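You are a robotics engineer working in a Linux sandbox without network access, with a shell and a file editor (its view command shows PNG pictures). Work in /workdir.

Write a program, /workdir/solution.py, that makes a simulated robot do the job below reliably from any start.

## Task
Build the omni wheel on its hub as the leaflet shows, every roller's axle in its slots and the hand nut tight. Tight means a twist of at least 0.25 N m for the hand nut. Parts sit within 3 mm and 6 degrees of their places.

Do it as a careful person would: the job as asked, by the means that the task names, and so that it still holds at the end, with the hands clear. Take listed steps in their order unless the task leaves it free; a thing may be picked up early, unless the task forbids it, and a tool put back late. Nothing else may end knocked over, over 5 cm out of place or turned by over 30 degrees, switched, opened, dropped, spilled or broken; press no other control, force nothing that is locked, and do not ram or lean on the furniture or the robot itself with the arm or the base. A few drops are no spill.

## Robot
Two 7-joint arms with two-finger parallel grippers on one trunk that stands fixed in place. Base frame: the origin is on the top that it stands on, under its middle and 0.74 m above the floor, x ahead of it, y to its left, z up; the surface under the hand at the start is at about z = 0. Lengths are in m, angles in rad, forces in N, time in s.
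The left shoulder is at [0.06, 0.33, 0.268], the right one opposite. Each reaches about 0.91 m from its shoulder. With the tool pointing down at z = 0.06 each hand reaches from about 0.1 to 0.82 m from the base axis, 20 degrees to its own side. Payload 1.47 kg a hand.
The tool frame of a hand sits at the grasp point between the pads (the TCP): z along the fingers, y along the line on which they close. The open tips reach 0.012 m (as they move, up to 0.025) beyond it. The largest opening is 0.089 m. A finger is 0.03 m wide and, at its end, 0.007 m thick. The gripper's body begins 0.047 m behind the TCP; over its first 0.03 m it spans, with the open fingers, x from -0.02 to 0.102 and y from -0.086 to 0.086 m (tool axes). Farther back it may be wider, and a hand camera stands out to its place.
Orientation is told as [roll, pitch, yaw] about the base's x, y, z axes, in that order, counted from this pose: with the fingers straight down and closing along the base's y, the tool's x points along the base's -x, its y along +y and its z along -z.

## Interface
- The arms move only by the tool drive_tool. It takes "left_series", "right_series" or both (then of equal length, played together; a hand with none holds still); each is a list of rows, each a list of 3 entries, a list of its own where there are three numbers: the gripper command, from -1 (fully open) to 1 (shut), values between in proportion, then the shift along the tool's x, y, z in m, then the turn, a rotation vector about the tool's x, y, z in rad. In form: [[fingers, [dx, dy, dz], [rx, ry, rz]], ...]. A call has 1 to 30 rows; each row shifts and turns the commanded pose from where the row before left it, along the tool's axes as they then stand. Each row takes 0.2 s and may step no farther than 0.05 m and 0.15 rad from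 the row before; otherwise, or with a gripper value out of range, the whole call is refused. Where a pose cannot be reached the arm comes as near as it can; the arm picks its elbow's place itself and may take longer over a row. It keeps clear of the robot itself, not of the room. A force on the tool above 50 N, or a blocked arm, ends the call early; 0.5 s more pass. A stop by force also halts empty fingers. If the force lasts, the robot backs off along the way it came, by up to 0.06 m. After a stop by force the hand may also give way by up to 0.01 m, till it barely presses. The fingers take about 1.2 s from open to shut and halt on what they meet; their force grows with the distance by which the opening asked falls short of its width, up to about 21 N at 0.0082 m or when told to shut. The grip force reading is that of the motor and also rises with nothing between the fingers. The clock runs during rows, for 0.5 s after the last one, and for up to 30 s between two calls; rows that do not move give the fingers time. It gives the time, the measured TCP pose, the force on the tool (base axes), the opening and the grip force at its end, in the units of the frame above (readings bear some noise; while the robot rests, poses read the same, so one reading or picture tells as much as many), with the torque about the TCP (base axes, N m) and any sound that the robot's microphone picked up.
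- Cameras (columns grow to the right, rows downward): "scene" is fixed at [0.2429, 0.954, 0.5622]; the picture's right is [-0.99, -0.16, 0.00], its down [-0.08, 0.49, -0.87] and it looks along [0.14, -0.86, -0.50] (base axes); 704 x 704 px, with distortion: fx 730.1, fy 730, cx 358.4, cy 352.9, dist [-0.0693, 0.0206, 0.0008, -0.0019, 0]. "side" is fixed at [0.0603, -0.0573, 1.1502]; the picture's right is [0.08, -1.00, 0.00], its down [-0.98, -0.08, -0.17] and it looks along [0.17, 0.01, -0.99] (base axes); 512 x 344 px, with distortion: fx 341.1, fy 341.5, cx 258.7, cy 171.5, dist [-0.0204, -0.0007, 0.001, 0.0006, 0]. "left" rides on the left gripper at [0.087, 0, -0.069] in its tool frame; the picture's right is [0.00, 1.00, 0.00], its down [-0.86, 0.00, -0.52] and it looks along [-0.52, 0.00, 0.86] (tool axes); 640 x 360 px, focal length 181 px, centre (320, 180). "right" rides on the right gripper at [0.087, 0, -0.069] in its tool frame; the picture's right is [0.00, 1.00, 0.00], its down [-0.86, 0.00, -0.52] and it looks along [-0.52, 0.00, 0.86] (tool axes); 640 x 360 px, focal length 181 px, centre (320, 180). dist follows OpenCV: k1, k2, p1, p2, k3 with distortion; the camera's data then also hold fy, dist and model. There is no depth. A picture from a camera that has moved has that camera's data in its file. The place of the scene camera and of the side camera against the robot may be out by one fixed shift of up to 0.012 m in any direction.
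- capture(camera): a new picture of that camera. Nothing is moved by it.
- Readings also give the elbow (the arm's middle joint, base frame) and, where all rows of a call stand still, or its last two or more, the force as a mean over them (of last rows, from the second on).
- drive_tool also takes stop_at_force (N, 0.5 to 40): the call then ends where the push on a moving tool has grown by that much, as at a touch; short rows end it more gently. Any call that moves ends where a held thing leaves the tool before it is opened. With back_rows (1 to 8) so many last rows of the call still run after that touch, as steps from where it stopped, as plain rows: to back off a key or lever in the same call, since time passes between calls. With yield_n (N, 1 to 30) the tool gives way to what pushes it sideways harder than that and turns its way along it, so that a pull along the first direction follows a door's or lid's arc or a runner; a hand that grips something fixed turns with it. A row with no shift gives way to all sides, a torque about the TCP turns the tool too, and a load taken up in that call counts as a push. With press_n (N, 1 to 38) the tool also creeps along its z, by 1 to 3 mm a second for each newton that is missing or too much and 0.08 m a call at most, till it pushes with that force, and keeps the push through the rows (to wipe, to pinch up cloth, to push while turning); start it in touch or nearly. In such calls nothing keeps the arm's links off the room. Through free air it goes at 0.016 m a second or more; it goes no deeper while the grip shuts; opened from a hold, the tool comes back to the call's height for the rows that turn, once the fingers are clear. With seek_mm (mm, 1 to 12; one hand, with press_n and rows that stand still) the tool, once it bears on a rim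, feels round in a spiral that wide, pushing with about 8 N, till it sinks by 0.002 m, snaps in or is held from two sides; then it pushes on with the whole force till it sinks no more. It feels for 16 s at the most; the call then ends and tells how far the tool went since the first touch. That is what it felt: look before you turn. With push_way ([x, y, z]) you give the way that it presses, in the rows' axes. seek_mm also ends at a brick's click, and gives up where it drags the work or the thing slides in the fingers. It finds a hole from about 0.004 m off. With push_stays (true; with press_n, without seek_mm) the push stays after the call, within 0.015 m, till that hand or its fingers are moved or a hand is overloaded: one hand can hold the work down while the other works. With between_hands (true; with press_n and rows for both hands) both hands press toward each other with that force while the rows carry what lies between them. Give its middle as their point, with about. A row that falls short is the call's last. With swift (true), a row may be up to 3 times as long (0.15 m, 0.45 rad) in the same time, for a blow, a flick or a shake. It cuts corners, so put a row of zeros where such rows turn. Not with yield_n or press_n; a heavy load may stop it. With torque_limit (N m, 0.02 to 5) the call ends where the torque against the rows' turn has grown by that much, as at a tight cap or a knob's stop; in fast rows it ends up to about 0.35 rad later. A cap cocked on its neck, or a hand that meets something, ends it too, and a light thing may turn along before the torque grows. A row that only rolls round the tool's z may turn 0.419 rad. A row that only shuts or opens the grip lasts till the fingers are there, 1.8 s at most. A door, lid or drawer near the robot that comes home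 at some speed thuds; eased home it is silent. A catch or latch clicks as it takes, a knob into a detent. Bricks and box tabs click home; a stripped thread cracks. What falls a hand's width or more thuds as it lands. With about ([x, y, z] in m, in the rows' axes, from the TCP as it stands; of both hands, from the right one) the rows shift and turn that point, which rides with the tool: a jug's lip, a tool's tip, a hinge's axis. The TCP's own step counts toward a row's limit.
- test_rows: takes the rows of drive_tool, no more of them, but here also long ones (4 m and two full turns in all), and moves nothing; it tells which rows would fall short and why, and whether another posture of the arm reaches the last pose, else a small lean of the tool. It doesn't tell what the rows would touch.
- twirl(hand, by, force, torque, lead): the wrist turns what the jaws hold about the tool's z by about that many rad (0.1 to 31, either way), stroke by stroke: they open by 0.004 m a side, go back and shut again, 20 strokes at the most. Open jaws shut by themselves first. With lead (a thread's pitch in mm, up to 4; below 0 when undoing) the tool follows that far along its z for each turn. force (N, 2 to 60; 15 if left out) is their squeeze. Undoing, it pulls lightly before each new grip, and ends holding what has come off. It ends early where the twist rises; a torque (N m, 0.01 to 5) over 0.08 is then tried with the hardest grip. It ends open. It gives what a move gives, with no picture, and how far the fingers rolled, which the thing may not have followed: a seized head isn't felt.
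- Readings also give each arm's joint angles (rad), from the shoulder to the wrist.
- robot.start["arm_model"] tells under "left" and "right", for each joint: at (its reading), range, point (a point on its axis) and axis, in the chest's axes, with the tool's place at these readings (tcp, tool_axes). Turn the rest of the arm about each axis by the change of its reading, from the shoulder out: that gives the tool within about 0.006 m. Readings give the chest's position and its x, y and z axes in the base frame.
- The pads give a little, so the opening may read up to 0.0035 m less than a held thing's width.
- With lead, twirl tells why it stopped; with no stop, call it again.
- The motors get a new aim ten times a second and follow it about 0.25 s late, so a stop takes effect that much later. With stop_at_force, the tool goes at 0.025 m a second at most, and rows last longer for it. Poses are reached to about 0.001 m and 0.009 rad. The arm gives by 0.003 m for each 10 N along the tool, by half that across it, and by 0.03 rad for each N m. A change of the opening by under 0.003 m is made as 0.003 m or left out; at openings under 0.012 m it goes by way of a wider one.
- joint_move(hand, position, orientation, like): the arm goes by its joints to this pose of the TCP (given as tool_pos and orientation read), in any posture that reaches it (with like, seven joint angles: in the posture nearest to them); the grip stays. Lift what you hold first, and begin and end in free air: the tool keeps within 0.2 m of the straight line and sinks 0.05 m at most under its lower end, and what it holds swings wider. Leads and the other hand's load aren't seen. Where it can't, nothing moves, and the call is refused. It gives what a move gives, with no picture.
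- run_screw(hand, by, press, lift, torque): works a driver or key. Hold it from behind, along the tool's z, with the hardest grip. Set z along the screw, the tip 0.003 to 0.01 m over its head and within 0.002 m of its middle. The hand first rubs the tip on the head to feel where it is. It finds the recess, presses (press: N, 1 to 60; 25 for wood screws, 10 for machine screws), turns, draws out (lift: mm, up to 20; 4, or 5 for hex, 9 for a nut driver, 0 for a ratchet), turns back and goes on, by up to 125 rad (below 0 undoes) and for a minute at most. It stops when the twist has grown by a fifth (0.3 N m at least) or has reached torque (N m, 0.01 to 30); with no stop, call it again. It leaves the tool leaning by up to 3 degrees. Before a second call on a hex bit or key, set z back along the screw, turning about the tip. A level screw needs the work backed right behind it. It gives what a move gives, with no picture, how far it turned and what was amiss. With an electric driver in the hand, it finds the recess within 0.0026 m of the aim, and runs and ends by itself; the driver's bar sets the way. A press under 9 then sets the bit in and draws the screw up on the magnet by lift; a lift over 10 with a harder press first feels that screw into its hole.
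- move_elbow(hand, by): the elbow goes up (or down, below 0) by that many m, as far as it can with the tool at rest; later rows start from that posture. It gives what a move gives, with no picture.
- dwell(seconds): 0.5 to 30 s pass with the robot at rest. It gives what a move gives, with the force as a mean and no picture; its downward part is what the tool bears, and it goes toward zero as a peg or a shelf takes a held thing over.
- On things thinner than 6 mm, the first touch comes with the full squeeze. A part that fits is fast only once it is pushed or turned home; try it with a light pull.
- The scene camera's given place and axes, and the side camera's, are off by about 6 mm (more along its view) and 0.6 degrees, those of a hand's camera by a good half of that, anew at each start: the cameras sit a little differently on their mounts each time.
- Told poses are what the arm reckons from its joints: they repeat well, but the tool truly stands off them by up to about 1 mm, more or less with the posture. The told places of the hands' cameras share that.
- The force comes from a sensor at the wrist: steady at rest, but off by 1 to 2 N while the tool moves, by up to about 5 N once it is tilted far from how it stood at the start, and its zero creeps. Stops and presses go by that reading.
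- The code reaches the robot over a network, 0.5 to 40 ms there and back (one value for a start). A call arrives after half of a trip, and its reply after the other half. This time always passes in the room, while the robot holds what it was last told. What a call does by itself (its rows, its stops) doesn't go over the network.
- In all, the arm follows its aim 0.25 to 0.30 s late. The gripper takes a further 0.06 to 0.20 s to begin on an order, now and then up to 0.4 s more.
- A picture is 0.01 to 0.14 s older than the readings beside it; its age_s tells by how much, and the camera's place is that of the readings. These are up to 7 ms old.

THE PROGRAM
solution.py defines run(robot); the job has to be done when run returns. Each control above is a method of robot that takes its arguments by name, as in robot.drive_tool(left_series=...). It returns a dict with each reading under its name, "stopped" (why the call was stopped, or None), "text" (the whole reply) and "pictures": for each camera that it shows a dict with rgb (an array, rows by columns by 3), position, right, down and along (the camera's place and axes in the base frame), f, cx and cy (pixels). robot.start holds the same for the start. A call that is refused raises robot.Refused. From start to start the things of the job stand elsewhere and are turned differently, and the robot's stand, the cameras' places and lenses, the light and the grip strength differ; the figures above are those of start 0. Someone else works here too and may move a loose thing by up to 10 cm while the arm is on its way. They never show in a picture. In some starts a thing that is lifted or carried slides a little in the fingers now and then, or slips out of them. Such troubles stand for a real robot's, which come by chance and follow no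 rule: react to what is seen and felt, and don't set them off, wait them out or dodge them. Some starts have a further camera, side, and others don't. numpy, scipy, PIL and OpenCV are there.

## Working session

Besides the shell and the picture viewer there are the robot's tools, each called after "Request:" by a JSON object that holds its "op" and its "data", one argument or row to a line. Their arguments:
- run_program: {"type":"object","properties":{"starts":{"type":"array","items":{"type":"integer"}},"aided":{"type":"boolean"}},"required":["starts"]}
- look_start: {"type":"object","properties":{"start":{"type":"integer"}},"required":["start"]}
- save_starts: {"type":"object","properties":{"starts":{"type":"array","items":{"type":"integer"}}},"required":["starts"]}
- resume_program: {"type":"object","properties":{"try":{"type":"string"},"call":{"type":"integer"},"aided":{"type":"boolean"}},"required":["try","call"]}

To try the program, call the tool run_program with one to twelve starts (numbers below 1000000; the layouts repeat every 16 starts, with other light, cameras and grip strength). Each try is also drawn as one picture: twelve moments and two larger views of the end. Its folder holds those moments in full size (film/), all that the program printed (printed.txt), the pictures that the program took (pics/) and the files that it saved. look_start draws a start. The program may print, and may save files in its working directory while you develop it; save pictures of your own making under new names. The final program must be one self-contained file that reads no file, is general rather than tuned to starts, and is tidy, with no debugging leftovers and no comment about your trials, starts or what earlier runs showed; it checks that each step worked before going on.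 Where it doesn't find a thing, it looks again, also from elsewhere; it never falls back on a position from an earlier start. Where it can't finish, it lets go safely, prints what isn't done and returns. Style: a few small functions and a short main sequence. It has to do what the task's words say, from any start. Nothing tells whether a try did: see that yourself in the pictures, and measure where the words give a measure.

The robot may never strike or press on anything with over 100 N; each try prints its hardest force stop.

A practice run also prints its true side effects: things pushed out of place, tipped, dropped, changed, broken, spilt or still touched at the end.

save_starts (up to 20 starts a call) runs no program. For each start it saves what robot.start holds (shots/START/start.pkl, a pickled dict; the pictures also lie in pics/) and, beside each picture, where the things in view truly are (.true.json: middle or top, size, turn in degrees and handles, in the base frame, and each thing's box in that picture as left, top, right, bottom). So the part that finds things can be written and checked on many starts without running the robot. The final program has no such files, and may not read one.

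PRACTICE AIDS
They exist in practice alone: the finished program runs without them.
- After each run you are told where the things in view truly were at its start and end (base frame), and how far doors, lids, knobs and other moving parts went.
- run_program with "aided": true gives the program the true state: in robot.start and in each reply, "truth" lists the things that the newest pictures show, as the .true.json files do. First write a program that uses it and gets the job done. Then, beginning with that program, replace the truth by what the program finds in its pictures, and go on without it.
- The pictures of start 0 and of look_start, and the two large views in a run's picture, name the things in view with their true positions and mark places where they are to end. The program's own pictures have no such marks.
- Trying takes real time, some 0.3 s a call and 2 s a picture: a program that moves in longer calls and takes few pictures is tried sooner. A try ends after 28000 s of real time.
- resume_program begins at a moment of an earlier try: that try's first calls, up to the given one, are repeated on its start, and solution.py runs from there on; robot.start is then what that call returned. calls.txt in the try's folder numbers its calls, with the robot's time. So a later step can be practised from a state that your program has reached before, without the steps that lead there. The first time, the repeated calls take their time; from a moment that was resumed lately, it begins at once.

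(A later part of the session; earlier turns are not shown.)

Request:
{"op": "run_program", "data": {
  "starts": [44,45,46,47,48,49,50,51,52,53,54,55]
}}

```text
start 44: the program ran to its end; ended at 667 s after 448 calls; force stops 0; side effects: none; picture: runs/029_start44/film.png
truly, at the start (base frame, m): lower spider middle [0.123, 0.188, 0.005], turned 122.0 degrees; double spider middle [0.414, 0.318, 0.013], turned -86.0 degrees; top spider middle [0.455, 0.491, 0.008], turned 123.0 degrees; wheel roller middle [0.293, 0.278, 0.014], turned 62.0 degrees; wheel roller middle [0.536, 0.054, 0.014], turned 153.0 degrees; wheel roller middle [0.502, -0.043, 0.014], turned -131.0 degrees; wheel roller middle [0.58, -0.117, 0.014], turned 124.0 degrees; wheel roller middle [0.237, -0.278, 0.014], turned 1.0 degrees; wheel roller middle [0.238, 0.036, 0.014], turned 88.0 degrees; wheel roller middle [0.492, -0.167, 0.014], turned 58.0 degrees; wheel roller middle [0.439, 0.072, 0.014], turned 48.0 degrees; thick washer middle [0.5, 0.14, 0.005], turned -88.0 degrees; hand nut middle [0.433, 0.161, 0.009], turned 68.0 degrees; wheel hub middle [0.295, 0.15, 0.062], turned -90.0 degrees; tennis ball middle [0.159, 0.446, 0.037], turned 92.0 degrees; wheel leaflet middle [0.703, 0.191, 0.133], turned -92.0 degrees
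truly, at the end (base frame, m): lower spider middle [0.295, 0.15, 0.04], turned 89.0 degrees; double spider middle [0.295, 0.15, 0.058], turned -91.0 degrees; top spider middle [0.295, 0.15, 0.078], turned -1.0 degrees; wheel roller middle [0.327, 0.115, 0.068], turned -46.0 degrees; wheel roller middle [0.248, 0.15, 0.042], turned -1.0 degrees; wheel roller middle [0.342, 0.149, 0.042], turned 180.0 degrees; wheel roller middle [0.261, 0.117, 0.068], turned 44.0 degrees; wheel roller middle [0.262, 0.183, 0.068], turned 134.0 degrees; wheel roller middle [0.296, 0.197, 0.042], turned -91.0 degrees; wheel roller middle [0.294, 0.102, 0.042], turned -91.0 degrees; wheel roller middle [0.329, 0.182, 0.068], turned 44.0 degrees; thick washer middle [0.295, 0.15, 0.09], turned 53.0 degrees; hand nut middle [0.295, 0.15, 0.104], turned 45.0 degrees; tennis ball middle [0.159, 0.446, 0.037], turned 92.0 degrees; small green dish middle [0.159, 0.446, 0.01], turned -88.0 degrees
The wheel is built.

start 45: the program ran to its end; ended at 870 s after 605 calls; force stops 0; side effects: none; picture: runs/029_start45/film.png
truly, at the start (base frame, m): lower spider middle [0.151, 0.147, 0.005], turned 24.0 degrees; double spider middle [0.485, 0.089, 0.013], turned -148.0 degrees; top spider middle [0.409, 0.285, 0.008], turned 88.0 degrees; wheel roller middle [0.337, 0.074, 0.014], turned -4.0 degrees; wheel roller middle [0.509, -0.303, 0.014], turned 82.0 degrees; wheel roller middle [0.425, -0.06, 0.014], turned -32.0 degrees; wheel roller middle [0.165, -0.154, 0.014], turned -30.0 degrees; wheel roller middle [0.269, -0.287, 0.015], turned -80.0 degrees; wheel roller middle [0.233, -0.15, 0.014], turned 171.0 degrees; wheel roller middle [0.3, -0.512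, 0.014], turned 122.0 degrees; wheel roller middle [0.346, -0.285, 0.018], turned 104.0 degrees; thick washer middle [0.206, -0.029, 0.005], turned 80.0 degrees; hand nut middle [0.286, 0.16, 0.009], turned -7.0 degrees; wheel hub middle [0.295, -0.05, 0.062], turned -90.0 degrees; wheel leaflet middle [0.695, -0.022, 0.133], turned -87.0 degrees; tennis ball middle [0.215, 0.289, 0.037], turned 97.0 degrees
truly, at the end (base frame, m): lower spider middle [0.295, -0.05, 0.04], turned -89.0 degrees; double spider middle [0.295, -0.05, 0.058], turned -89.0 degrees; top spider middle [0.295, -0.05, 0.078], turned 1.0 degrees; wheel roller middle [0.248, -0.051, 0.042], turned -179.0 degrees; wheel roller middle [0.261, -0.017, 0.068], turned 136.0 degrees; wheel roller middle [0.294, -0.003, 0.042], turned 91.0 degrees; wheel roller middle [0.263, -0.084, 0.068], turned 46.0 degrees; wheel roller middle [0.296, -0.098, 0.042], turned -89.0 degrees; wheel roller middle [0.342, -0.05, 0.042], turned 1.0 degrees; wheel roller middle [0.329, -0.083, 0.068], turned 136.0 degrees; wheel roller middle [0.327, -0.017, 0.068], turned -134.0 degrees; thick washer middle [0.296, -0.05, 0.09], turned -135.0 degrees; hand nut middle [0.295, -0.05, 0.104], turned -73.0 degrees; tennis ball middle [0.215, 0.289, 0.037], turned 97.0 degrees; small green dish middle [0.215, 0.289, 0.01], turned -83.0 degrees
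lower spider: stopped in row 3 (right hand): the held thing left the tool; the commanded pose is now the measured one
double spider: stopped in row 1 (left hand): the held thing left the tool; the commanded pose is now the measured one
The wheel is built.

start 46: the program ran to its end; ended at 746 s after 582 calls; force stops 0; side effects: none; picture: runs/029_start46/film.png
truly, at the start (base frame, m): lower spider middle [0.284, 0.244, 0.005], turned 16.0 degrees; double spider middle [0.459, 0.248, 0.013], turned -103.0 degrees; top spider middle [0.455, 0.441, 0.008], turned -36.0 degrees; wheel roller middle [0.29, -0.007, 0.015], turned -19.0 degrees; wheel roller middle [0.156, 0.088, 0.014], turned -95.0 degrees; wheel roller middle [0.223, -0.112, 0.014], turned -71.0 degrees; wheel roller middle [0.363, -0.022, 0.018], turned 77.0 degrees; wheel roller middle [0.474, 0.114, 0.014], turned 162.0 degrees; wheel roller middle [0.505, -0.078, 0.014], turned 103.0 degrees; wheel roller middle [0.123, -0.229, 0.014], turned -5.0 degrees; wheel roller middle [0.463, -0.21, 0.014], turned -10.0 degrees; thick washer middle [0.502, 0.037, 0.005], turned 101.0 degrees; hand nut middle [0.393, 0.054, 0.009], turned 154.0 degrees; wheel hub middle [0.295, 0.1, 0.062], turned -90.0 degrees; wheel leaflet middle [0.676, 0.063, 0.133], turned -88.0 degrees; tennis ball middle [0.188, 0.436, 0.037], turned 76.0 degrees
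truly, at the end (base frame, m): lower spider middle [0.295, 0.1, 0.04], turned 1.0 degrees; double spider middle [0.295, 0.1, 0.058], turned -179.0 degrees; top spider middle [0.295, 0.1, 0.078], turned -89.0 degrees; wheel roller middle [0.342, 0.101, 0.042], turned 1.0 degrees; wheel roller middle [0.296, 0.053, 0.042], turned -89.0 degrees; wheel roller middle [0.248, 0.099, 0.042], turned -179.0 degrees; wheel roller middle [0.329, 0.068, 0.068], turned -44.0 degrees; wheel roller middle [0.294, 0.147, 0.042], turned -89.0 degrees; wheel roller middle [0.327, 0.134, 0.068], turned -134.0 degrees; wheel roller middle [0.261, 0.133, 0.068], turned -44.0 degrees; wheel roller middle [0.263, 0.066, 0.068], turned -134.0 degrees; thick washer middle [0.295, 0.1, 0.09], turned -104.0 degrees; hand nut middle [0.295, 0.1, 0.104], turned 42.0 degrees; tennis ball middle [0.188, 0.436, 0.037], turned 76.0 degrees; small green dish middle [0.188, 0.436, 0.01], turned -104.0 degrees
roller: the fingers met something
The wheel is built.

start 47: the program ran to its end; ended at 699 s after 508 calls; force stops 0; side effects: none; picture: runs/029_start47/film.png
truly, at the start (base frame, m): lower spider middle [0.153, 0.196, 0.005], turned -142.0 degrees; double spider middle [0.428, 0.239, 0.013], turned 159.0 degrees; top spider middle [0.405, 0.42, 0.008], turned 148.0 degrees; wheel roller middle [0.567, -0.236, 0.014], turned 130.0 degrees; wheel roller middle [0.368, -0.023, 0.014], turned 19.0 degrees; wheel roller middle [0.12, -0.091, 0.014], turned -140.0 degrees; wheel roller middle [0.179, -0.007, 0.014], turned 84.0 degrees; wheel roller middle [0.448, -0.049, 0.014], turned 15.0 degrees; wheel roller middle [0.202, -0.222, 0.014], turned 156.0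 degrees; wheel roller middle [0.295, -0.377, 0.014], turned -48.0 degrees; wheel roller middle [0.314, -0.125, 0.018], turned -72.0 degrees; thick washer middle [0.554, 0.096, 0.005], turned 120.0 degrees; hand nut middle [0.384, 0.081, 0.009], turned -114.0 degrees; wheel hub middle [0.295, 0.05, 0.062], turned -90.0 degrees; wheel leaflet middle [0.703, 0.068, 0.133], turned -91.0 degrees
truly, at the end (base frame, m): lower spider middle [0.295, 0.05, 0.04], turned -179.0 degrees; double spider middle [0.295, 0.05, 0.058], turned 91.0 degrees; top spider middle [0.295, 0.05, 0.078], turned 1.0 degrees; wheel roller middle [0.296, 0.003, 0.042], turned 91.0 degrees; wheel roller middle [0.329, 0.017, 0.068], turned -44.0 degrees; wheel roller middle [0.328, 0.083, 0.068], turned -134.0 degrees; wheel roller middle [0.294, 0.097, 0.042], turned -89.0 degrees; wheel roller middle [0.248, 0.049, 0.042], turned -179.0 degrees; wheel roller middle [0.262, 0.016, 0.068], turned 46.0 degrees; wheel roller middle [0.342, 0.051, 0.042], turned 1.0 degrees; wheel roller middle [0.261, 0.082, 0.068], turned -44.0 degrees; thick washer middle [0.295, 0.05, 0.09], turned -123.0 degrees; hand nut middle [0.295, 0.05, 0.104], turned 104.0 degrees; tennis ball middle [0.196, 0.411, 0.037], turned 72.0 degrees; small green dish middle [0.196, 0.411, 0.01], turned -108.0 degrees
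The wheel is built.

start 48: the program ran to its end; ended at 848 s after 579 calls; force stops 0; side effects: none; picture: runs/029_start48/film.png
truly, at the start (base frame, m): lower spider middle [0.248, 0.155, 0.005], turned -129.0 degrees; double spider middle [0.493, 0.187, 0.013], turned -102.0 degrees; top spider middle [0.447, 0.426, 0.008], turned 20.0 degrees; wheel roller middle [0.368, -0.371, 0.014], turned 8.0 degrees; wheel roller middle [0.56, -0.302, 0.014], turned -79.0 degrees; wheel roller middle [0.156, -0.087, 0.014], turned -47.0 degrees; wheel roller middle [0.22, 0.012, 0.014], turned -13.0 degrees; wheel roller middle [0.267, -0.105, 0.014], turned 104.0 degrees; wheel roller middle [0.496, -0.132, 0.014], turned 104.0 degrees; wheel roller middle [0.129, -0.211, 0.014], turned -94.0 degrees; wheel roller middle [0.484, -0.055, 0.014], turned -101.0 degrees; thick washer middle [0.442, 0.036, 0.005], turned 97.0 degrees; hand nut middle [0.573, -0.225, 0.009], turned 71.0 degrees; wheel hub middle [0.295, 0.0, 0.062], turned -90.0 degrees; wheel leaflet middle [0.687, 0.069, 0.133], turned -91.0 degrees
truly, at the end (base frame, m): lower spider middle [0.295, 0.0, 0.04], turned 88.0 degrees; double spider middle [0.295, 0.0, 0.058], turned 178.0 degrees; top spider middle [0.295, 0.0, 0.078], turned 88.0 degrees; wheel roller middle [0.327, -0.035, 0.068], turned -47.0 degrees; wheel roller middle [0.329, 0.032, 0.068], turned 42.0 degrees; wheel roller middle [0.261, -0.031, 0.068], turned 43.0 degrees; wheel roller middle [0.342, -0.001, 0.042], turned 178.0 degrees; wheel roller middle [0.297, 0.047, 0.042], turned -92.0 degrees; wheel roller middle [0.293, -0.047, 0.042], turned 88.0 degrees; wheel roller middle [0.263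, 0.034, 0.068], turned -47.0 degrees; wheel roller middle [0.248, 0.002, 0.042], turned -2.0 degrees; thick washer middle [0.296, 0.0, 0.09], turned 156.0 degrees; hand nut middle [0.295, 0.0, 0.104], turned -78.0 degrees; tennis ball middle [0.27, 0.31, 0.037], turned 88.0 degrees; small green dish middle [0.27, 0.31, 0.01], turned -92.0 degrees
top spider: it has shifted in the fingers
The wheel is built.

start 49: the program ran to its end; ended at 743 s after 505 calls; force stops 0; side effects: none; picture: runs/029_start49/film.png
truly, at the start (base frame, m): lower spider middle [0.137, -0.046, 0.005], turned 56.0 degrees; double spider middle [0.435, -0.002, 0.013], turned -55.0 degrees; top spider middle [0.398, 0.209, 0.008], turned -32.0 degrees; wheel roller middle [0.211, -0.264, 0.014], turned 49.0 degrees; wheel roller middle [0.19, -0.346, 0.014], turned 21.0 degrees; wheel roller middle [0.322, -0.614, 0.014], turned -32.0 degrees; wheel roller middle [0.476, -0.454, 0.014], turned -1.0 degrees; wheel roller middle [0.379, -0.258, 0.016], turned -163.0 degrees; wheel roller middle [0.532, -0.381, 0.014], turned 7.0 degrees; wheel roller middle [0.209, -0.18, 0.014], turned 168.0 degrees; wheel roller middle [0.305, -0.33, 0.018], turned -118.0 degrees; thick washer middle [0.541, -0.256, 0.005], turned -179.0 degrees; hand nut middle [0.449, -0.208, 0.009], turned 116.0 degrees; wheel hub middle [0.295, -0.15, 0.062], turned -90.0 degrees; wheel leaflet middle [0.7, -0.11, 0.133], turned -91.0 degrees; tennis ball middle [0.178, 0.149, 0.037], turned 63.0 degrees
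truly, at the end (base frame, m): lower spider middle [0.295, -0.15, 0.04], turned -179.0 degrees; double spider middle [0.295, -0.15, 0.058], turned 1.0 degrees; top spider middle [0.295, -0.15, 0.078], turned -89.0 degrees; wheel roller middle [0.329, -0.182, 0.068], turned -43.0 degrees; wheel roller middle [0.261, -0.118, 0.068], turned 136.0 degrees; wheel roller middle [0.296, -0.197, 0.042], turned -89.0 degrees; wheel roller middle [0.248, -0.151, 0.042], turned -179.0 degrees; wheel roller middle [0.328, -0.115, 0.068], turned -134.0 degrees; wheel roller middle [0.294, -0.103, 0.042], turned 91.0 degrees; wheel roller middle [0.342, -0.149, 0.042], turned -179.0 degrees; wheel roller middle [0.263, -0.184, 0.068], turned 46.0 degrees; thick washer middle [0.295, -0.151, 0.09], turned -76.0 degrees; hand nut middle [0.295, -0.15, 0.104], turned -15.0 degrees
The wheel is built.

start 50: the program ran to its end; ended at 660 s after 461 calls; force stops 0; side effects: none; picture: runs/029_start50/film.png
truly, at the start (base frame, m): lower spider middle [0.128, 0.158, 0.005], turned 141.0 degrees; double spider middle [0.413, 0.159, 0.013], turned -99.0 degrees; top spider middle [0.439, 0.414, 0.008], turned -99.0 degrees; wheel roller middle [0.195, -0.11, 0.014], turned 55.0 degrees; wheel roller middle [0.114, -0.229, 0.014], turned 125.0 degrees; wheel roller middle [0.543, -0.255, 0.014], turned -99.0 degrees; wheel roller middle [0.4, -0.283, 0.018], turned 171.0 degrees; wheel roller middle [0.239, -0.037, 0.014], turned 120.0 degrees; wheel roller middle [0.246, -0.379, 0.014], turned -122.0 degrees; wheel roller middle [0.561, -0.052, 0.014], turned -157.0 degrees; wheel roller middle [0.352, -0.02, 0.014], turned -82.0 degrees; thick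 washer middle [0.42, 0.034, 0.005], turned 166.0 degrees; hand nut middle [0.551, 0.199, 0.009], turned -36.0 degrees; wheel hub middle [0.295, 0.05, 0.062], turned -90.0 degrees; tennis ball middle [0.289, 0.368, 0.037], turned 112.0 degrees; wheel leaflet middle [0.71, -0.006, 0.133], turned -90.0 degrees
truly, at the end (base frame, m): lower spider middle [0.295, 0.05, 0.04], turned 1.0 degrees; double spider middle [0.295, 0.05, 0.058], turned -179.0 degrees; top spider middle [0.295, 0.05, 0.078], turned 91.0 degrees; wheel roller middle [0.248, 0.05, 0.042], turned -179.0 degrees; wheel roller middle [0.263, 0.016, 0.068], turned 46.0 degrees; wheel roller middle [0.261, 0.083, 0.068], turned -45.0 degrees; wheel roller middle [0.328, 0.084, 0.068], turned -134.0 degrees; wheel roller middle [0.295, 0.003, 0.042], turned 91.0 degrees; wheel roller middle [0.329, 0.017, 0.068], turned -44.0 degrees; wheel roller middle [0.295, 0.097, 0.042], turned -89.0 degrees; wheel roller middle [0.342, 0.051, 0.042], turned 1.0 degrees; thick washer middle [0.295, 0.05, 0.09], turned -83.0 degrees; hand nut middle [0.295, 0.05, 0.104], turned -77.0 degrees; tennis ball middle [0.289, 0.368, 0.037], turned 112.0 degrees; small green dish middle [0.289, 0.368, 0.01], turned -68.0 degrees
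The wheel is built.

start 51: the program ran to its end; ended at 741 s after 542 calls; force stops 0; side effects: none; picture: runs/029_start51/film.png
truly, at the start (base frame, m): lower spider middle [0.284, 0.453, 0.005], turned -78.0 degrees; double spider middle [0.435, 0.358, 0.013], turned -7.0 degrees; top spider middle [0.48, 0.563, 0.008], turned -4.0 degrees; wheel roller middle [0.237, -0.15, 0.014], turned 64.0 degrees; wheel roller middle [0.132, 0.078, 0.014], turned 34.0 degrees; wheel roller middle [0.144, 0.212, 0.014], turned -137.0 degrees; wheel roller middle [0.541, 0.076, 0.014], turned -36.0 degrees; wheel roller middle [0.165, 0.324, 0.014], turned 6.0 degrees; wheel roller middle [0.432, 0.239, 0.014], turned 34.0 degrees; wheel roller middle [0.311, 0.151, 0.014], turned 109.0 degrees; wheel roller middle [0.545, -0.027, 0.014], turned -5.0 degrees; thick washer middle [0.523, 0.238, 0.005], turned 83.0 degrees; hand nut middle [0.215, 0.129, 0.009], turned 108.0 degrees; wheel hub middle [0.295, 0.25, 0.062], turned -90.0 degrees; tennis ball middle [0.13, 0.523, 0.037], turned 126.0 degrees; small green dish middle [0.13, 0.523, 0.01], turned -54.0 degrees
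truly, at the end (base frame, m): lower spider middle [0.295, 0.25, 0.04], turned -89.0 degrees; double spider middle [0.295, 0.25, 0.058], turned -89.0 degrees; top spider middle [0.295, 0.25, 0.078], turned 1.0 degrees; wheel roller middle [0.329, 0.218, 0.068], turned -44.0 degrees; wheel roller middle [0.342, 0.251, 0.042], turned 1.0 degrees; wheel roller middle [0.261, 0.283, 0.068], turned 136.0 degrees; wheel roller middle [0.327, 0.284, 0.068], turned 46.0 degrees; wheel roller middle [0.262, 0.216, 0.068], turned -134.0 degrees; wheel roller middle [0.294, 0.298, 0.042], turned 91.0 degrees; wheel roller middle [0.296, 0.204, 0.042], turned 91.0 degrees; wheel roller middle [0.248, 0.249, 0.042], turned 1.0 degrees; thick washer middle [0.295, 0.25, 0.09], turned 83.0 degrees; hand nut middle [0.295, 0.25, 0.104], turned 107.0 degrees; tennis ball middle [0.13, 0.523, 0.037], turned 126.0 degrees; small green dish middle [0.13, 0.523, 0.01], turned -54.0 degrees; wheel hub middle [0.295, 0.25, 0.062], turned -88.0 degrees
double spider: stopped in row 5 (left hand): the held thing left the tool; the commanded pose is now the measured one
The wheel is built.

start 52: the program ran to its end; ended at 780 s after 561 calls; force stops 0; side effects: none; picture: runs/029_start52/film.png
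truly, at the start (base frame, m): lower spider middle [0.182, 0.184, 0.005], turned -142.0 degrees; double spider middle [0.383, 0.226, 0.013], turned -20.0 degrees; top spider middle [0.371, 0.491, 0.008], turned -145.0 degrees; wheel roller middle [0.061, 0.094, 0.014], turned 31.0 degrees; wheel roller middle [0.357, -0.272, 0.022], turned 116.0 degrees; wheel roller middle [0.369, -0.06, 0.016], turned -3.0 degrees; wheel roller middle [0.197, -0.274, 0.014], turned 63.0 degrees; wheel roller middle [0.496, -0.294, 0.014], turned 51.0 degrees; wheel roller middle [0.321, -0.046, 0.014], turned -129.0 degrees; wheel roller middle [0.071, -0.076, 0.014], turned 73.0 degrees; wheel roller middle [0.368, 0.073, 0.014], turned -161.0 degrees; thick washer middle [0.116, 0.017, 0.005], turned 91.0 degrees; hand nut middle [0.453, 0.01, 0.009], turned 26.0 degrees; wheel hub middle [0.245, 0.05, 0.062], turned -90.0 degrees; wheel leaflet middle [0.631, 0.061, 0.133], turned -89.0 degrees; tennis ball middle [0.188, 0.378, 0.037], turned 66.0 degrees
truly, at the end (base frame, m): lower spider middle [0.245, 0.05, 0.04], turned -180.0 degrees; double spider middle [0.245, 0.05, 0.058], turned 0.0 degrees; top spider middle [0.245, 0.05, 0.078], turned 90.0 degrees; wheel roller middle [0.198, 0.049, 0.042], turned -180.0 degrees; wheel roller middle [0.278, 0.083, 0.068], turned -135.0 degrees; wheel roller middle [0.292, 0.05, 0.042], turned -180.0 degrees; wheel roller middle [0.279, 0.017, 0.068], turned -45.0 degrees; wheel roller middle [0.246, 0.002, 0.042], turned -90.0 degrees; wheel roller middle [0.212, 0.082, 0.068], turned -45.0 degrees; wheel roller middle [0.212, 0.016, 0.068], turned 46.0 degrees; wheel roller middle [0.245, 0.097, 0.042], turned -89.0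 degrees; thick washer middle [0.245, 0.05, 0.09], turned 5.0 degrees; hand nut middle [0.245, 0.05, 0.104], turned -13.0 degrees; tennis ball middle [0.188, 0.378, 0.037], turned 66.0 degrees; small green dish middle [0.188, 0.378, 0.01], turned -114.0 degrees
roller: it is not where it was
The wheel is built.

start 53: the program ran to its end; ended at 662 s after 466 calls; force stops 0; side effects: none; picture: runs/029_start53/film.png
truly, at the start (base frame, m): lower spider middle [0.213, 0.176, 0.005], turned 145.0 degrees; double spider middle [0.445, 0.164, 0.013], turned -175.0 degrees; top spider middle [0.433, 0.331, 0.008], turned 144.0 degrees; wheel roller middle [0.396, 0.051, 0.014], turned 173.0 degrees; wheel roller middle [0.461, -0.177, 0.015], turned -90.0 degrees; wheel roller middle [0.28, -0.378, 0.014], turned -166.0 degrees; wheel roller middle [0.177, -0.268, 0.014], turned -172.0 degrees; wheel roller middle [0.466, 0.047, 0.014], turned -139.0 degrees; wheel roller middle [0.464, -0.365, 0.014], turned -60.0 degrees; wheel roller middle [0.198, -0.06, 0.014], turned -136.0 degrees; wheel roller middle [0.363, -0.183, 0.018], turned 174.0 degrees; thick washer middle [0.502, -0.258, 0.005], turned 121.0 degrees; hand nut middle [0.505, -0.065, 0.009], turned -23.0 degrees; wheel hub middle [0.295, 0.05, 0.062], turned -90.0 degrees; wheel leaflet middle [0.678, 0.064, 0.133], turned -91.0 degrees; tennis ball middle [0.255, 0.336, 0.037], turned 93.0 degrees
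truly, at the end (base frame, m): lower spider middle [0.295, 0.05, 0.04], turned -2.0 degrees; double spider middle [0.295, 0.05, 0.058], turned 178.0 degrees; top spider middle [0.295, 0.05, 0.078], turned 88.0 degrees; wheel roller middle [0.342, 0.048, 0.042], turned 178.0 degrees; wheel roller middle [0.327, 0.016, 0.068], turned -47.0 degrees; wheel roller middle [0.263, 0.083, 0.068], turned -47.0 degrees; wheel roller middle [0.329, 0.082, 0.068], turned -136.0 degrees; wheel roller middle [0.248, 0.051, 0.042], turned -2.0 degrees; wheel roller middle [0.294, 0.003, 0.042], turned -92.0 degrees; wheel roller middle [0.297, 0.097, 0.042], turned -92.0 degrees; wheel roller middle [0.26, 0.017, 0.068], turned 43.0 degrees; thick washer middle [0.295, 0.05, 0.09], turned -73.0 degrees; hand nut middle [0.295, 0.05, 0.104], turned -12.0 degrees; tennis ball middle [0.255, 0.336, 0.037], turned 93.0 degrees; small green dish middle [0.255, 0.336, 0.01], turned -87.0 degrees
The wheel is built.

start 54: the program ran to its end; ended at 702 s after 494 calls; force stops 0; side effects: none; picture: runs/029_start54/film.png
truly, at the start (base frame, m): lower spider middle [0.059, 0.147, 0.005], turned 43.0 degrees; double spider middle [0.411, 0.277, 0.013], turned -165.0 degrees; top spider middle [0.372, 0.509, 0.008], turned 164.0 degrees; wheel roller middle [0.175, -0.034, 0.014], turned -6.0 degrees; wheel roller middle [0.467, 0.133, 0.014], turned -153.0 degrees; wheel roller middle [0.303, -0.134, 0.018], turned 77.0 degrees; wheel roller middle [0.263, -0.267, 0.015], turned -32.0 degrees; wheel roller middle [0.447, -0.121, 0.014], turned 71.0 degrees; wheel roller middle [0.357, 0.039, 0.014], turned 138.0 degrees; wheel roller middle [0.488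, -0.013, 0.014], turned -37.0 degrees; wheel roller middle [0.152, 0.031, 0.014], turned -96.0 degrees; thick washer middle [0.357, 0.162, 0.005], turned -7.0 degrees; hand nut middle [0.254, 0.019, 0.009], turned -61.0 degrees; wheel hub middle [0.245, 0.1, 0.062], turned -90.0 degrees; wheel leaflet middle [0.648, 0.142, 0.133], turned -86.0 degrees
truly, at the end (base frame, m): lower spider middle [0.245, 0.1, 0.04], turned -89.0 degrees; double spider middle [0.245, 0.1, 0.058], turned -179.0 degrees; top spider middle [0.245, 0.1, 0.078], turned 91.0 degrees; wheel roller middle [0.292, 0.101, 0.042], turned 1.0 degrees; wheel roller middle [0.198, 0.099, 0.042], turned 1.0 degrees; wheel roller middle [0.279, 0.067, 0.068], turned -43.0 degrees; wheel roller middle [0.212, 0.066, 0.068], turned -134.0 degrees; wheel roller middle [0.278, 0.134, 0.068], turned 46.0 degrees; wheel roller middle [0.244, 0.147, 0.042], turned -89.0 degrees; wheel roller middle [0.246, 0.053, 0.042], turned -89.0 degrees; wheel roller middle [0.211, 0.132, 0.068], turned -44.0 degrees; thick washer middle [0.245, 0.1, 0.09], turned 51.0 degrees; hand nut middle [0.245, 0.1, 0.104], turned 102.0 degrees; tennis ball middle [0.128, 0.444, 0.037], turned 82.0 degrees; small green dish middle [0.128, 0.444, 0.01], turned -98.0 degrees
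The wheel is built.

start 55: the program ran to its end; ended at 828 s after 665 calls; force stops 0; side effects: none; picture: runs/029_start55/film.png
truly, at the start (base frame, m): lower spider middle [0.222, 0.222, 0.005], turned 69.0 degrees; double spider middle [0.383, 0.219, 0.013], turned -84.0 degrees; top spider middle [0.523, 0.445, 0.008], turned 70.0 degrees; wheel roller middle [0.405, -0.306, 0.017], turned -166.0 degrees; wheel roller middle [0.151, 0.002, 0.014], turned -45.0 degrees; wheel roller middle [0.179, -0.244, 0.014], turned 129.0 degrees; wheel roller middle [0.537, -0.118, 0.014], turned -94.0 degrees; wheel roller middle [0.426, 0.052, 0.014], turned -25.0 degrees; wheel roller middle [0.145, -0.154, 0.014], turned 172.0 degrees; wheel roller middle [0.562, -0.302, 0.014], turned 48.0 degrees; wheel roller middle [0.418, -0.371, 0.014], turned -76.0 degrees; thick washer middle [0.559, -0.219, 0.005], turned 6.0 degrees; hand nut middle [0.499, 0.027, 0.009], turned 86.0 degrees; wheel hub middle [0.295, 0.05, 0.062], turned -90.0 degrees; wheel leaflet middle [0.69, 0.088, 0.133], turned -91.0 degrees; tennis ball middle [0.231, 0.388, 0.037], turned 97.0 degrees
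truly, at the end (base frame, m): lower spider middle [0.295, 0.05, 0.04], turned -89.0 degrees; double spider middle [0.295, 0.05, 0.058], turned -89.0 degrees; top spider middle [0.295, 0.05, 0.078], turned 1.0 degrees; wheel roller middle [0.329, 0.018, 0.068], turned 136.0 degrees; wheel roller middle [0.342, 0.051, 0.042], turned 1.0 degrees; wheel roller middle [0.262, 0.016, 0.068], turned -134.0 degrees; wheel roller middle [0.294, 0.097, 0.042], turned -89.0 degrees; wheel roller middle [0.296, 0.003, 0.042], turned -89.0 degrees; wheel roller middle [0.328, 0.084, 0.068], turned -133.0 degrees; wheel roller middle [0.261, 0.082, 0.068], turned 136.0 degrees; wheel roller middle [0.248, 0.049, 0.042], turned -179.0 degrees; thick washer middle [0.295, 0.05, 0.09], turned 93.0 degrees; hand nut middle [0.295, 0.05, 0.104], turned -77.0 degrees; tennis ball middle [0.231, 0.388, 0.037], turned 97.0 degrees; small green dish middle [0.231, 0.388, 0.01], turned -83.0 degrees
roller: its axle is not in the slots
The wheel is built.
```

```bash
cd /workdir; f(){ n=$(grep -v '^test' runs/$1/log.txt | grep -n "$2" | head -1 | cut -d: -f1); echo "== $1"; grep -v '^test' runs/$1/log.txt | sed -n "$((n-$3)),$((n+$4))p" | sed 's/  */ /g; s/\[ /[/g; s/the force on the tool changed.*now l/touch/' | cut -c1-190; }; f 029_start46 'met some' 4 14; f 029_start48 'has shifted' 5 14; f 029_start52 'not where' 3 12;  f 029_start55 'not in the slots' 9 3; grep -m1 'find leaflet' runs/029_start*/log.txt | cut -c6-120
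```

```text
== 029_start46
check 0.044 1.4647 [0.1, 0.1, 0.4] 384.6
PLAN roller left 7.7 (122.6 -228.6 14.5 y84) [0. 0. -0.02 0. 0. -1.57] 0.058 0.072 seat (261.9 133.8 68.2 y45) [0.56 -1.45 0.03 4.49 0.05 0.45 -0. ] [0.28 -0.77 0.08 3.13 -0. 0. 0. ] 392.4
again (122.6 -228.5 14.5 y85) [0.13 0.06 -0.03 -0. 3.31 6.86] 0.9803
again (122.5 -228.6 14.5 y84) [-0.13 0.09 -0.04 0. -1.33 -2.74] 0.74
roller: the fingers met something
find roller [(0.76, '(122.4 -228.5 14.5 y84)'), (0.14, '(332.5 151.6 14.5 y142)')]
find top spider [(0.74, '(455.8 442.4 0.0 y54)'), (0.07, '(464.5 474.3 -0.0 y11)')]
find washer [(0.81, '(501.7 37.4 0.0 y2)'), (0.17, '(99.4 375.4 -0.0 y-5)')]
find hand nut [(0.87, '(392.2 54.2 -0.0 y34)'), (0.06, '(430.3 402.5 -0.0 y-26)')]
PLAN roller right 9.7 (122.4 -228.5 14.5 y-96) [0.01 0. -0.02 0. -0.45 0. ] 0.029 0.043 spot (200.0 -40.0 14.5 y120) [0.13 1.05 0.03 2.72 -0.45 0.05 0. ] [0.32 1.1 0.03 5.29 0.39 0.22 -0. ] 
again (123.2 -229.6 14.5 y-95) [0.97 0.89 -0. -0. 0. 7.04] 1.0
again (123.2 -229.6 14.5 y-96) [0.01 0. 0. -0. -0. -0.76] 0.9939
grasp 0.029 0.0289 (124.0 -221.1 31.3 y85) [0.05 0.37 -0.13]
stopped stopped in row 12 (right hand): the force on the tool changed by as much as was asked; the commanded pose now (204.3 -46.5 31.1 y-60) [-0.5, -0.1, 0.2] 0.0289
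PLAN roller right 2.4 (200.0 -40.0 14.5 y120) [0. 0. -0.02 0. 0. -1.57] 0.058 0.072 seat (261.9 133.8 68.2 y-135) [0.32 1.12 0.03 3.74 0. -0. 0. ] [0.51 1.16 0.08 1.95 -0. 0. 0. ] 479.0
again (200.1 -39.9 14.5 y120) [0.02 -0.1 0. -0. 0. 7.18] 1.0
again (200.0 -40.0 14.5 y120) [-0.01 0.1 0. 0. 0. -2.34] 0.8222
grasp 0.058 0.0581 (199.9 -40.0 30.5 y30) [-0.1 -0.01 0.44]
in hand [0.26 0. -0.71] [2.47 0.27 -1.09] 0.99 0.0581
== 029_start48
in hand [0.91 0. -0.43] [-1.97 11.93 106.76] 0.66 0.0435
stopped stopped in row 9 (left hand): touchi (295.1 3.6 114.9 y-180) [-0.2, -0.9, 0.8] 0.0435
lowered 14.1 [-0.74 3.21 -14.1 -8.94 5.04 -9. ]
sought [-2.16 0.21 -10.31 0.59 7. -79.02]
in hand [1.39 0. -0.56] [2.09 63.46 120.81] 0.61 0.0435
top spider: it has shifted in the fingers
stopped stopped in row 12 (left hand): touch (360.0 161.8 30.0 y-180) [-0.7, -0.7, 0.8] 0.0435
find top spider [(0.93, '(358.1 162.6 0.0 y83)'), (0.08, '(325.1 154.9 -0.0 y39)')]
find washer [(0.73, '(440.8 36.1 0.0 y-3)'), (0.16, '(63.8 -387.9 2.9 y12)')]
find hand nut [(0.81, '(572.7 -224.7 -0.0 y11)')]
PLAN top spider right 2.4 (358.1 162.6 0.0 y173) [0. 0. -0.03 0. 0. 0. ] 0.043 0.057 seat (295.0 0.5 71.2 y0) [0.58 1.03 0.03 4.29 0. 0. -0. ] [0.41 0.95 0.1 0.95 -0. 0. 0. ] 620.3
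again (358.8 162.6 0.0 y173) [-0.73 -0.08 0. 0. -0. 3.26] 0.989
again (358.4 162.5 0.0 y173) [0.34 0.11 0. 0. -0. 1.22] 0.9341
grasp 0.0426 0.044 (358.8 162.7 29.5 y-7) [0.36 0.21 0.17]
in hand [0.3 0. -0.6] [-3.68 0.34 2.32] 0.7 0.044
stopped stopped in row 14 (right hand): the force on the tool changed by as much as was asked; the commanded pose now (295.2 0.4 100.6 y180) [0.6, 0.0, 1.0] 0.044
lowered 0.3 [-0.45 -0.11 -0.3 -2. 0. -0.43]
PLAN washer right 2.4 (440.8 36.1 0.0 y87) [0. 0. -0.03 0. 0. 0. ] 0.036 0.05 seat (295.0 0.5 86.2 y150) [0.53 0.77 0.03 5.52 0. 0. -0. ] [0.41 0.95 0.11 4.62 -0. 0. 0. ] 649.2
again (441.8 36.3 0.0 y88) [0.34 -1.04 -0. 0. 0. 5.8 ] 1.0
again (441.7 36.5 0.0 y89) [0.15 0.09 0. 0. -0. 23.99] 0.8102
== 029_start52
again (495.7 -295.3 14.5 y142) [-0.8 0.1 0. -0. 0. 7.06] 0.967
again (495.4 -295.1 14.5 y142) [0.32 -0. -0. -0. 0. 1.8 ] 0.1968
find roller []
roller: it is not where it was
find roller [(0.85, '(70.4 -75.9 14.5 y165)'), (0.75, '(320.8 -46.5 14.5 y-40)'), (0.75, '(492.6 -231.9 14.5 y136)'), (0.73, '(195.7 -275.6 14.5 y153)'), (0.61, '(369.2 -60.1 16.6 y88)'), (0
find double spider [(0.59, '(382.5 225.4 0.0 y70)'), (0.08, '(381.3 258.8 0.0 y25)')]
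find top spider [(0.91, '(371.4 490.6 0.0 y125)'), (0.08, '(363.7 523.5 0.0 y80)')]
find washer [(0.57, '(115.5 17.1 -0.0 y1)'), (0.17, '(620.7 277.3 -0.0 y-17)')]
find hand nut [(0.97, '(452.8 9.2 -0.0 y27)')]
hunt roller 0.3234 (358.2 -272.5 24.1 y23) [-0.12 0.17 0.98]
PLAN roller right 2.4 (492.6 -231.9 14.5 y136) [0. 0. -0.02 0. 0. -1.57] 0.058 0.072 seat (245.2 2.4 42.2 y-0) [0.44 0.22 0.03 2.56 -0. -0. 0. ] [0.38 1.06 0.06 5.78 -0. 0. 0. ] 275.6
again (492.7 -232.2 14.5 y137) [-0.3 0.2 0. -0. 0. 14.65] 0.9854
again (492.5 -232.4 14.5 y137) [0.01 0.27 0. 0. -0. 3.87] 0.7621
grasp 0.058 0.058 (492.6 -232.6 30.3 y47) [0.09 -0.18 0.24]
in hand [0.53 -0. -0.16] [-13.6 -1.27 -1.4 ] 0.95 0.058
spider [0.65 -0.49 0. 0. 0. 0.65] 0.8293
== 029_start55
check 0.044 0.5647 [0.0, 0.1, 0.6] 192.0
PLAN roller right 2.4 (417.2 -369.9 14.5 y14) [0. 0. -0.02 0. 0. -1.57] 0.058 0.072 seat (247.5 50.4 42.2 y-90) [0.36 -0.11 0.03 4.36 0. -0. 0. ] [0.42 1.11 0.06 1.11 0. 0. -0. ] 194.3
again (417.8 -370.2 14.5 y14) [0.53 -0.39 0. 0. 0. -0.49] 1.0
again (417.7 -370.2 14.5 y14) [-0.13 0.04 0. -0. 0. 1.51] 0.9044
grasp 0.058 0.058 (417.5 -370.0 29.7 y-76) [-0.2 0.17 -0.36]
in hand [1.07 0. -0.79] [2.74 -1.86 16.58] 0.99 0.058
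spider [-0.34 0.37 -0. 0. -0. -6.04] 0.8644
lowered -1.0615 [0.53 -0.27 1.06 -1.99 -1.99 -6.39]
check 0.058 0.8385 [-0.3, -0.3, 0.4] 227.3
roller: its axle is not in the slots
stopped stopped in row 10 (right hand): the force on the tool changed by as much as was asked; the commanded pose now (160.1 -20.4 34.6 y-30) [-0.3, 0.2, 0.6] 0.058
find roller [(0.84, '(163.1 -21.5 14.5 y60)'), (0.79, '(145.4 -153.1 14.5 y83)'), (0.76, '(425.6 52.4 14.5 y65)'), (0.68, '(178.4 -243.4 14.5 y39)'), (0.53, '(404.9 -305.0 17.9 y104)'), (0.5
find double spider [(0.64, '(382.8 220.5 -0.0 y6)'), (0.07, '(367.9 251.5 -0.0 y48)')]
029_start44/log.txt:find leaflet [(0.63, '(608.0 195.4 0.0 y-2)'), (0.34, '(404.0 -178.6 0.0 y1)')]
029_start45/log.txt:find leaflet [(0.61, '(600.0 -28.0 0.0 y3)'), (0.54, '(596.0 32.0 0.0 y3)')]
029_start46/log.txt:find leaflet [(0.62, '(580.0 70.2 0.0 y2)'), (0.34, '(402.0 -211.8 0.0 y-0)')]
029_start47/log.txt:find leaflet [(0.58, '(608.0 72.5 0.0 y-1)'), (0.33, '(402.0 -225.5 0.0 y1)')]
029_start48/log.txt:find leaflet [(0.63, '(592.0 70.5 0.0 y-1)'), (0.33, '(624.0 -37.5 0.0 y-0)')]
029_start49/log.txt:find leaflet [(0.5, '(606.0 -108.7 0.0 y-1)'), (0.3, '(404.0 -288.7 0.0 y-1)')]
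029_start50/log.txt:find leaflet [(0.52, '(614.0 -2.3 0.0 y-0)'), (0.35, '(402.0 -44.3 0.0 y-0)')]
029_start51/log.txt:find leaflet [(0.61, '(588.0 302.9 0.0 y1)'), (0.5, '(586.0 412.9 0.0 y1)')]
029_start52/log.txt:find leaflet [(0.58, '(534.0 57.3 0.0 y1)'), (0.43, '(626.0 33.3 0.0 y-0)')]
029_start53/log.txt:find leaflet [(0.64, '(584.0 65.9 0.0 y-1)'), (0.48, '(626.0 -28.1 0.0 y-0)')]
029_start54/log.txt:find leaflet [(0.62, '(550.0 138.1 0.0 y3)'), (0.51, '(544.0 246.1 0.0 y3)')]
029_start55/log.txt:find leaflet [(0.64, '(594.0 88.4 0.0 y-1)'), (0.34, '(626.0 -19.6 0.0 y-0)')]
```

```bash
cd /workdir; f(){ grep -v '^test' runs/$1/log.txt | grep -B$3 -A$4 "^stopped.*$2" | sed 's/  */ /g; s/\[ /[/g; s/the force on the tool changed.*now l/touch/; s/; the commanded pose is now the measured one//' | cut -c1-170; }; f 029_start45 'left the tool' 3 11;  f 029_start51 'left the tool' 2 9
```

```text
again (150.5 146.6 0.0 y114) [1.14 -0.05 -0. -0. 0. 2.19] 0.9471
again (150.6 146.5 0.0 y115) [-0.07 0. -0. -0. -0. 2.44] 0.8118
grasp 0.058 0.058 (150.8 146.2 23.0 y-66) [0.23 -0.33 -0.06]
stopped stopped in row 3 (right hand): the held thing left the tool (150.3 146.6 53.4 y-66) [-0.1, -0.2, -0.7] 0.0412
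lower spider: stopped in row 3 (right hand): the held thing left the tool
find lower spider [(0.74, '(151.1 146.8 0.0 y26)'), (0.09, '(116.4 145.7 0.0 y67)')]
find roller [(0.86, '(509.6 -303.5 14.5 y172)'), (0.82, '(424.6 -61.0 14.5 y59)'), (0.82, '(165.2 -154.1 14.5 y60)'), (0.81, '(336.7 73.7 14.5 y86)'), (0.79, '(300.3 -512
find double spider [(0.53, '(485.1 87.9 0.0 y32)'), (0.08, '(488.9 54.4 -0.0 y76)')]
find top spider [(0.78, '(408.5 284.1 0.0 y-2)'), (0.07, '(377.6 272.2 0.0 y45)')]
find washer [(0.53, '(205.3 -29.1 0.0 y-0)'), (0.14, '(93.4 -390.2 -0.0 y8)')]
find hand nut [(0.85, '(285.5 159.2 0.0 y52)')]
PLAN lower spider left 3.3 (151.1 146.8 0.0 y116) [0. 0. -0.03 0. -0.15 0. ] 0.058 0.072 seat (294.9 -49.9 36.2 y0) [0.21 -1.11 0.03 3.14 0.13 0.07 -0. ] [0.45 -1.02 0.06
again (150.7 147.2 0.0 y116) [0.58 0.15 -0. 0. 0. 4.12] 0.8846
again (150.6 147.3 0.0 y116) [0.1 0.01 -0. 0. 0. 1.1 ] 0.0492
find lower spider [(0.71, '(164.8 97.5 -0.0 y27)'), (0.06, '(188.3 121.8 -0.0 y64)')]
--
again (485.4 88.9 0.0 y32) [0.81 0.63 -0. -0. 0. -0.52] 1.0
again (485.1 88.8 0.0 y32) [-0.28 0.04 -0. -0. 0. 0.96] 0.8278
grasp 0.058 0.058 (485.0 88.6 35.7 y-103) [-0.15 -0.15 0.14]
stopped stopped in row 1 (left hand): the held thing left the tool (484.9 88.8 66.9 y-103) [0.0, 0.0, 0.1] 0.0368
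double spider: stopped in row 1 (left hand): the held thing left the tool
find roller [(0.86, '(509.8 -303.6 14.5 y173)'), (0.83, '(165.2 -154.2 14.5 y60)'), (0.79, '(300.4 -512.4 14.5 y32)'), (0.52, '(346.3 -285.5 18.8 y14)'), (0.12, '(343.5 -
find double spider [(0.55, '(487.0 88.4 0.0 y31)'), (0.07, '(491.0 54.7 -0.0 y75)')]
find top spider [(0.79, '(408.5 283.9 0.0 y-2)'), (0.07, '(440.6 271.2 -0.0 y48)')]
find washer [(0.46, '(205.3 -29.2 0.0 y-1)'), (0.16, '(83.0 -385.0 -0.0 y8)')]
find hand nut [(0.83, '(285.5 159.1 0.0 y52)')]
PLAN double spider right 2.4 (487.0 88.4 0.0 y31) [0. 0. -0.04 0. 0. -0.79] 0.058 0.072 seat (295.1 -50.0 45.2 y90) [0.6 0.78 0.04 5.73 0. -0. 0. ] [0.37 0.87 0.08 4.8 -0
again (486.8 89.6 0.0 y31) [0.43 1.13 -0. -0. 0. 2.01] 1.0
again (486.8 89.6 0.0 y31) [-0. 0. -0. -0. 0. 1.62] 0.8362
grasp 0.058 0.058 (487.1 89.5 36.2 y-103) [0.35 -0.09 0.64]
in hand [0.07 -0. 0.2 ] [-5.63 2.1 -0.67] 0.5 0.058
again (436.8 298.2 -0.0 y-3) [0.04 -0.08 -0. 0. -0. 1.41] 0.8861
grasp 0.058 0.058 (436.8 298.4 35.9 y-137) [-0.04 0.17 0.34]
stopped stopped in row 5 (left hand): the held thing left the tool (402.5 280.2 160.3 y-137) [0.2, -0.4, 0.1] 0.0238
double spider: stopped in row 5 (left hand): the held thing left the tool
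find roller [(0.77, '(540.6 76.6 14.5 y54)'), (0.71, '(142.8 213.7 14.5 y133)'), (0.66, '(164.6 325.8 15.8 y-84)'), (0.63, '(237.4 -148.6 14.5 y155)'), (0.14, '(347.8 267
find double spider [(0.55, '(426.3 297.1 0.0 y79)'), (0.1, '(409.2 268.2 -0.0 y36)')]
find top spider [(0.84, '(480.0 563.4 2.1 y86)'), (0.09, '(510.9 549.6 0.0 y46)')]
find washer [(0.89, '(523.4 238.3 0.0 y-7)'), (0.2, '(105.1 370.8 6.1 y12)')]
find hand nut [(0.9, '(214.4 129.8 -0.0 y-12)')]
PLAN double spider left 3.0 (426.3 297.1 0.0 y79) [0. 0. -0.04 0. 0. -0.79] 0.058 0.072 seat (294.7 250.5 45.2 y-0) [0.37 -0.09 0.04 2.25 0. -0. 0. ] [0.25 -0.33 0.08 1.1
again (426.3 296.4 0.0 y79) [-0.73 -0.07 -0. -0. 0. -0.07] 1.0
again (426.3 296.2 -0.0 y79) [-0.17 -0.09 -0. -0. -0. 0.79] 0.8425
```

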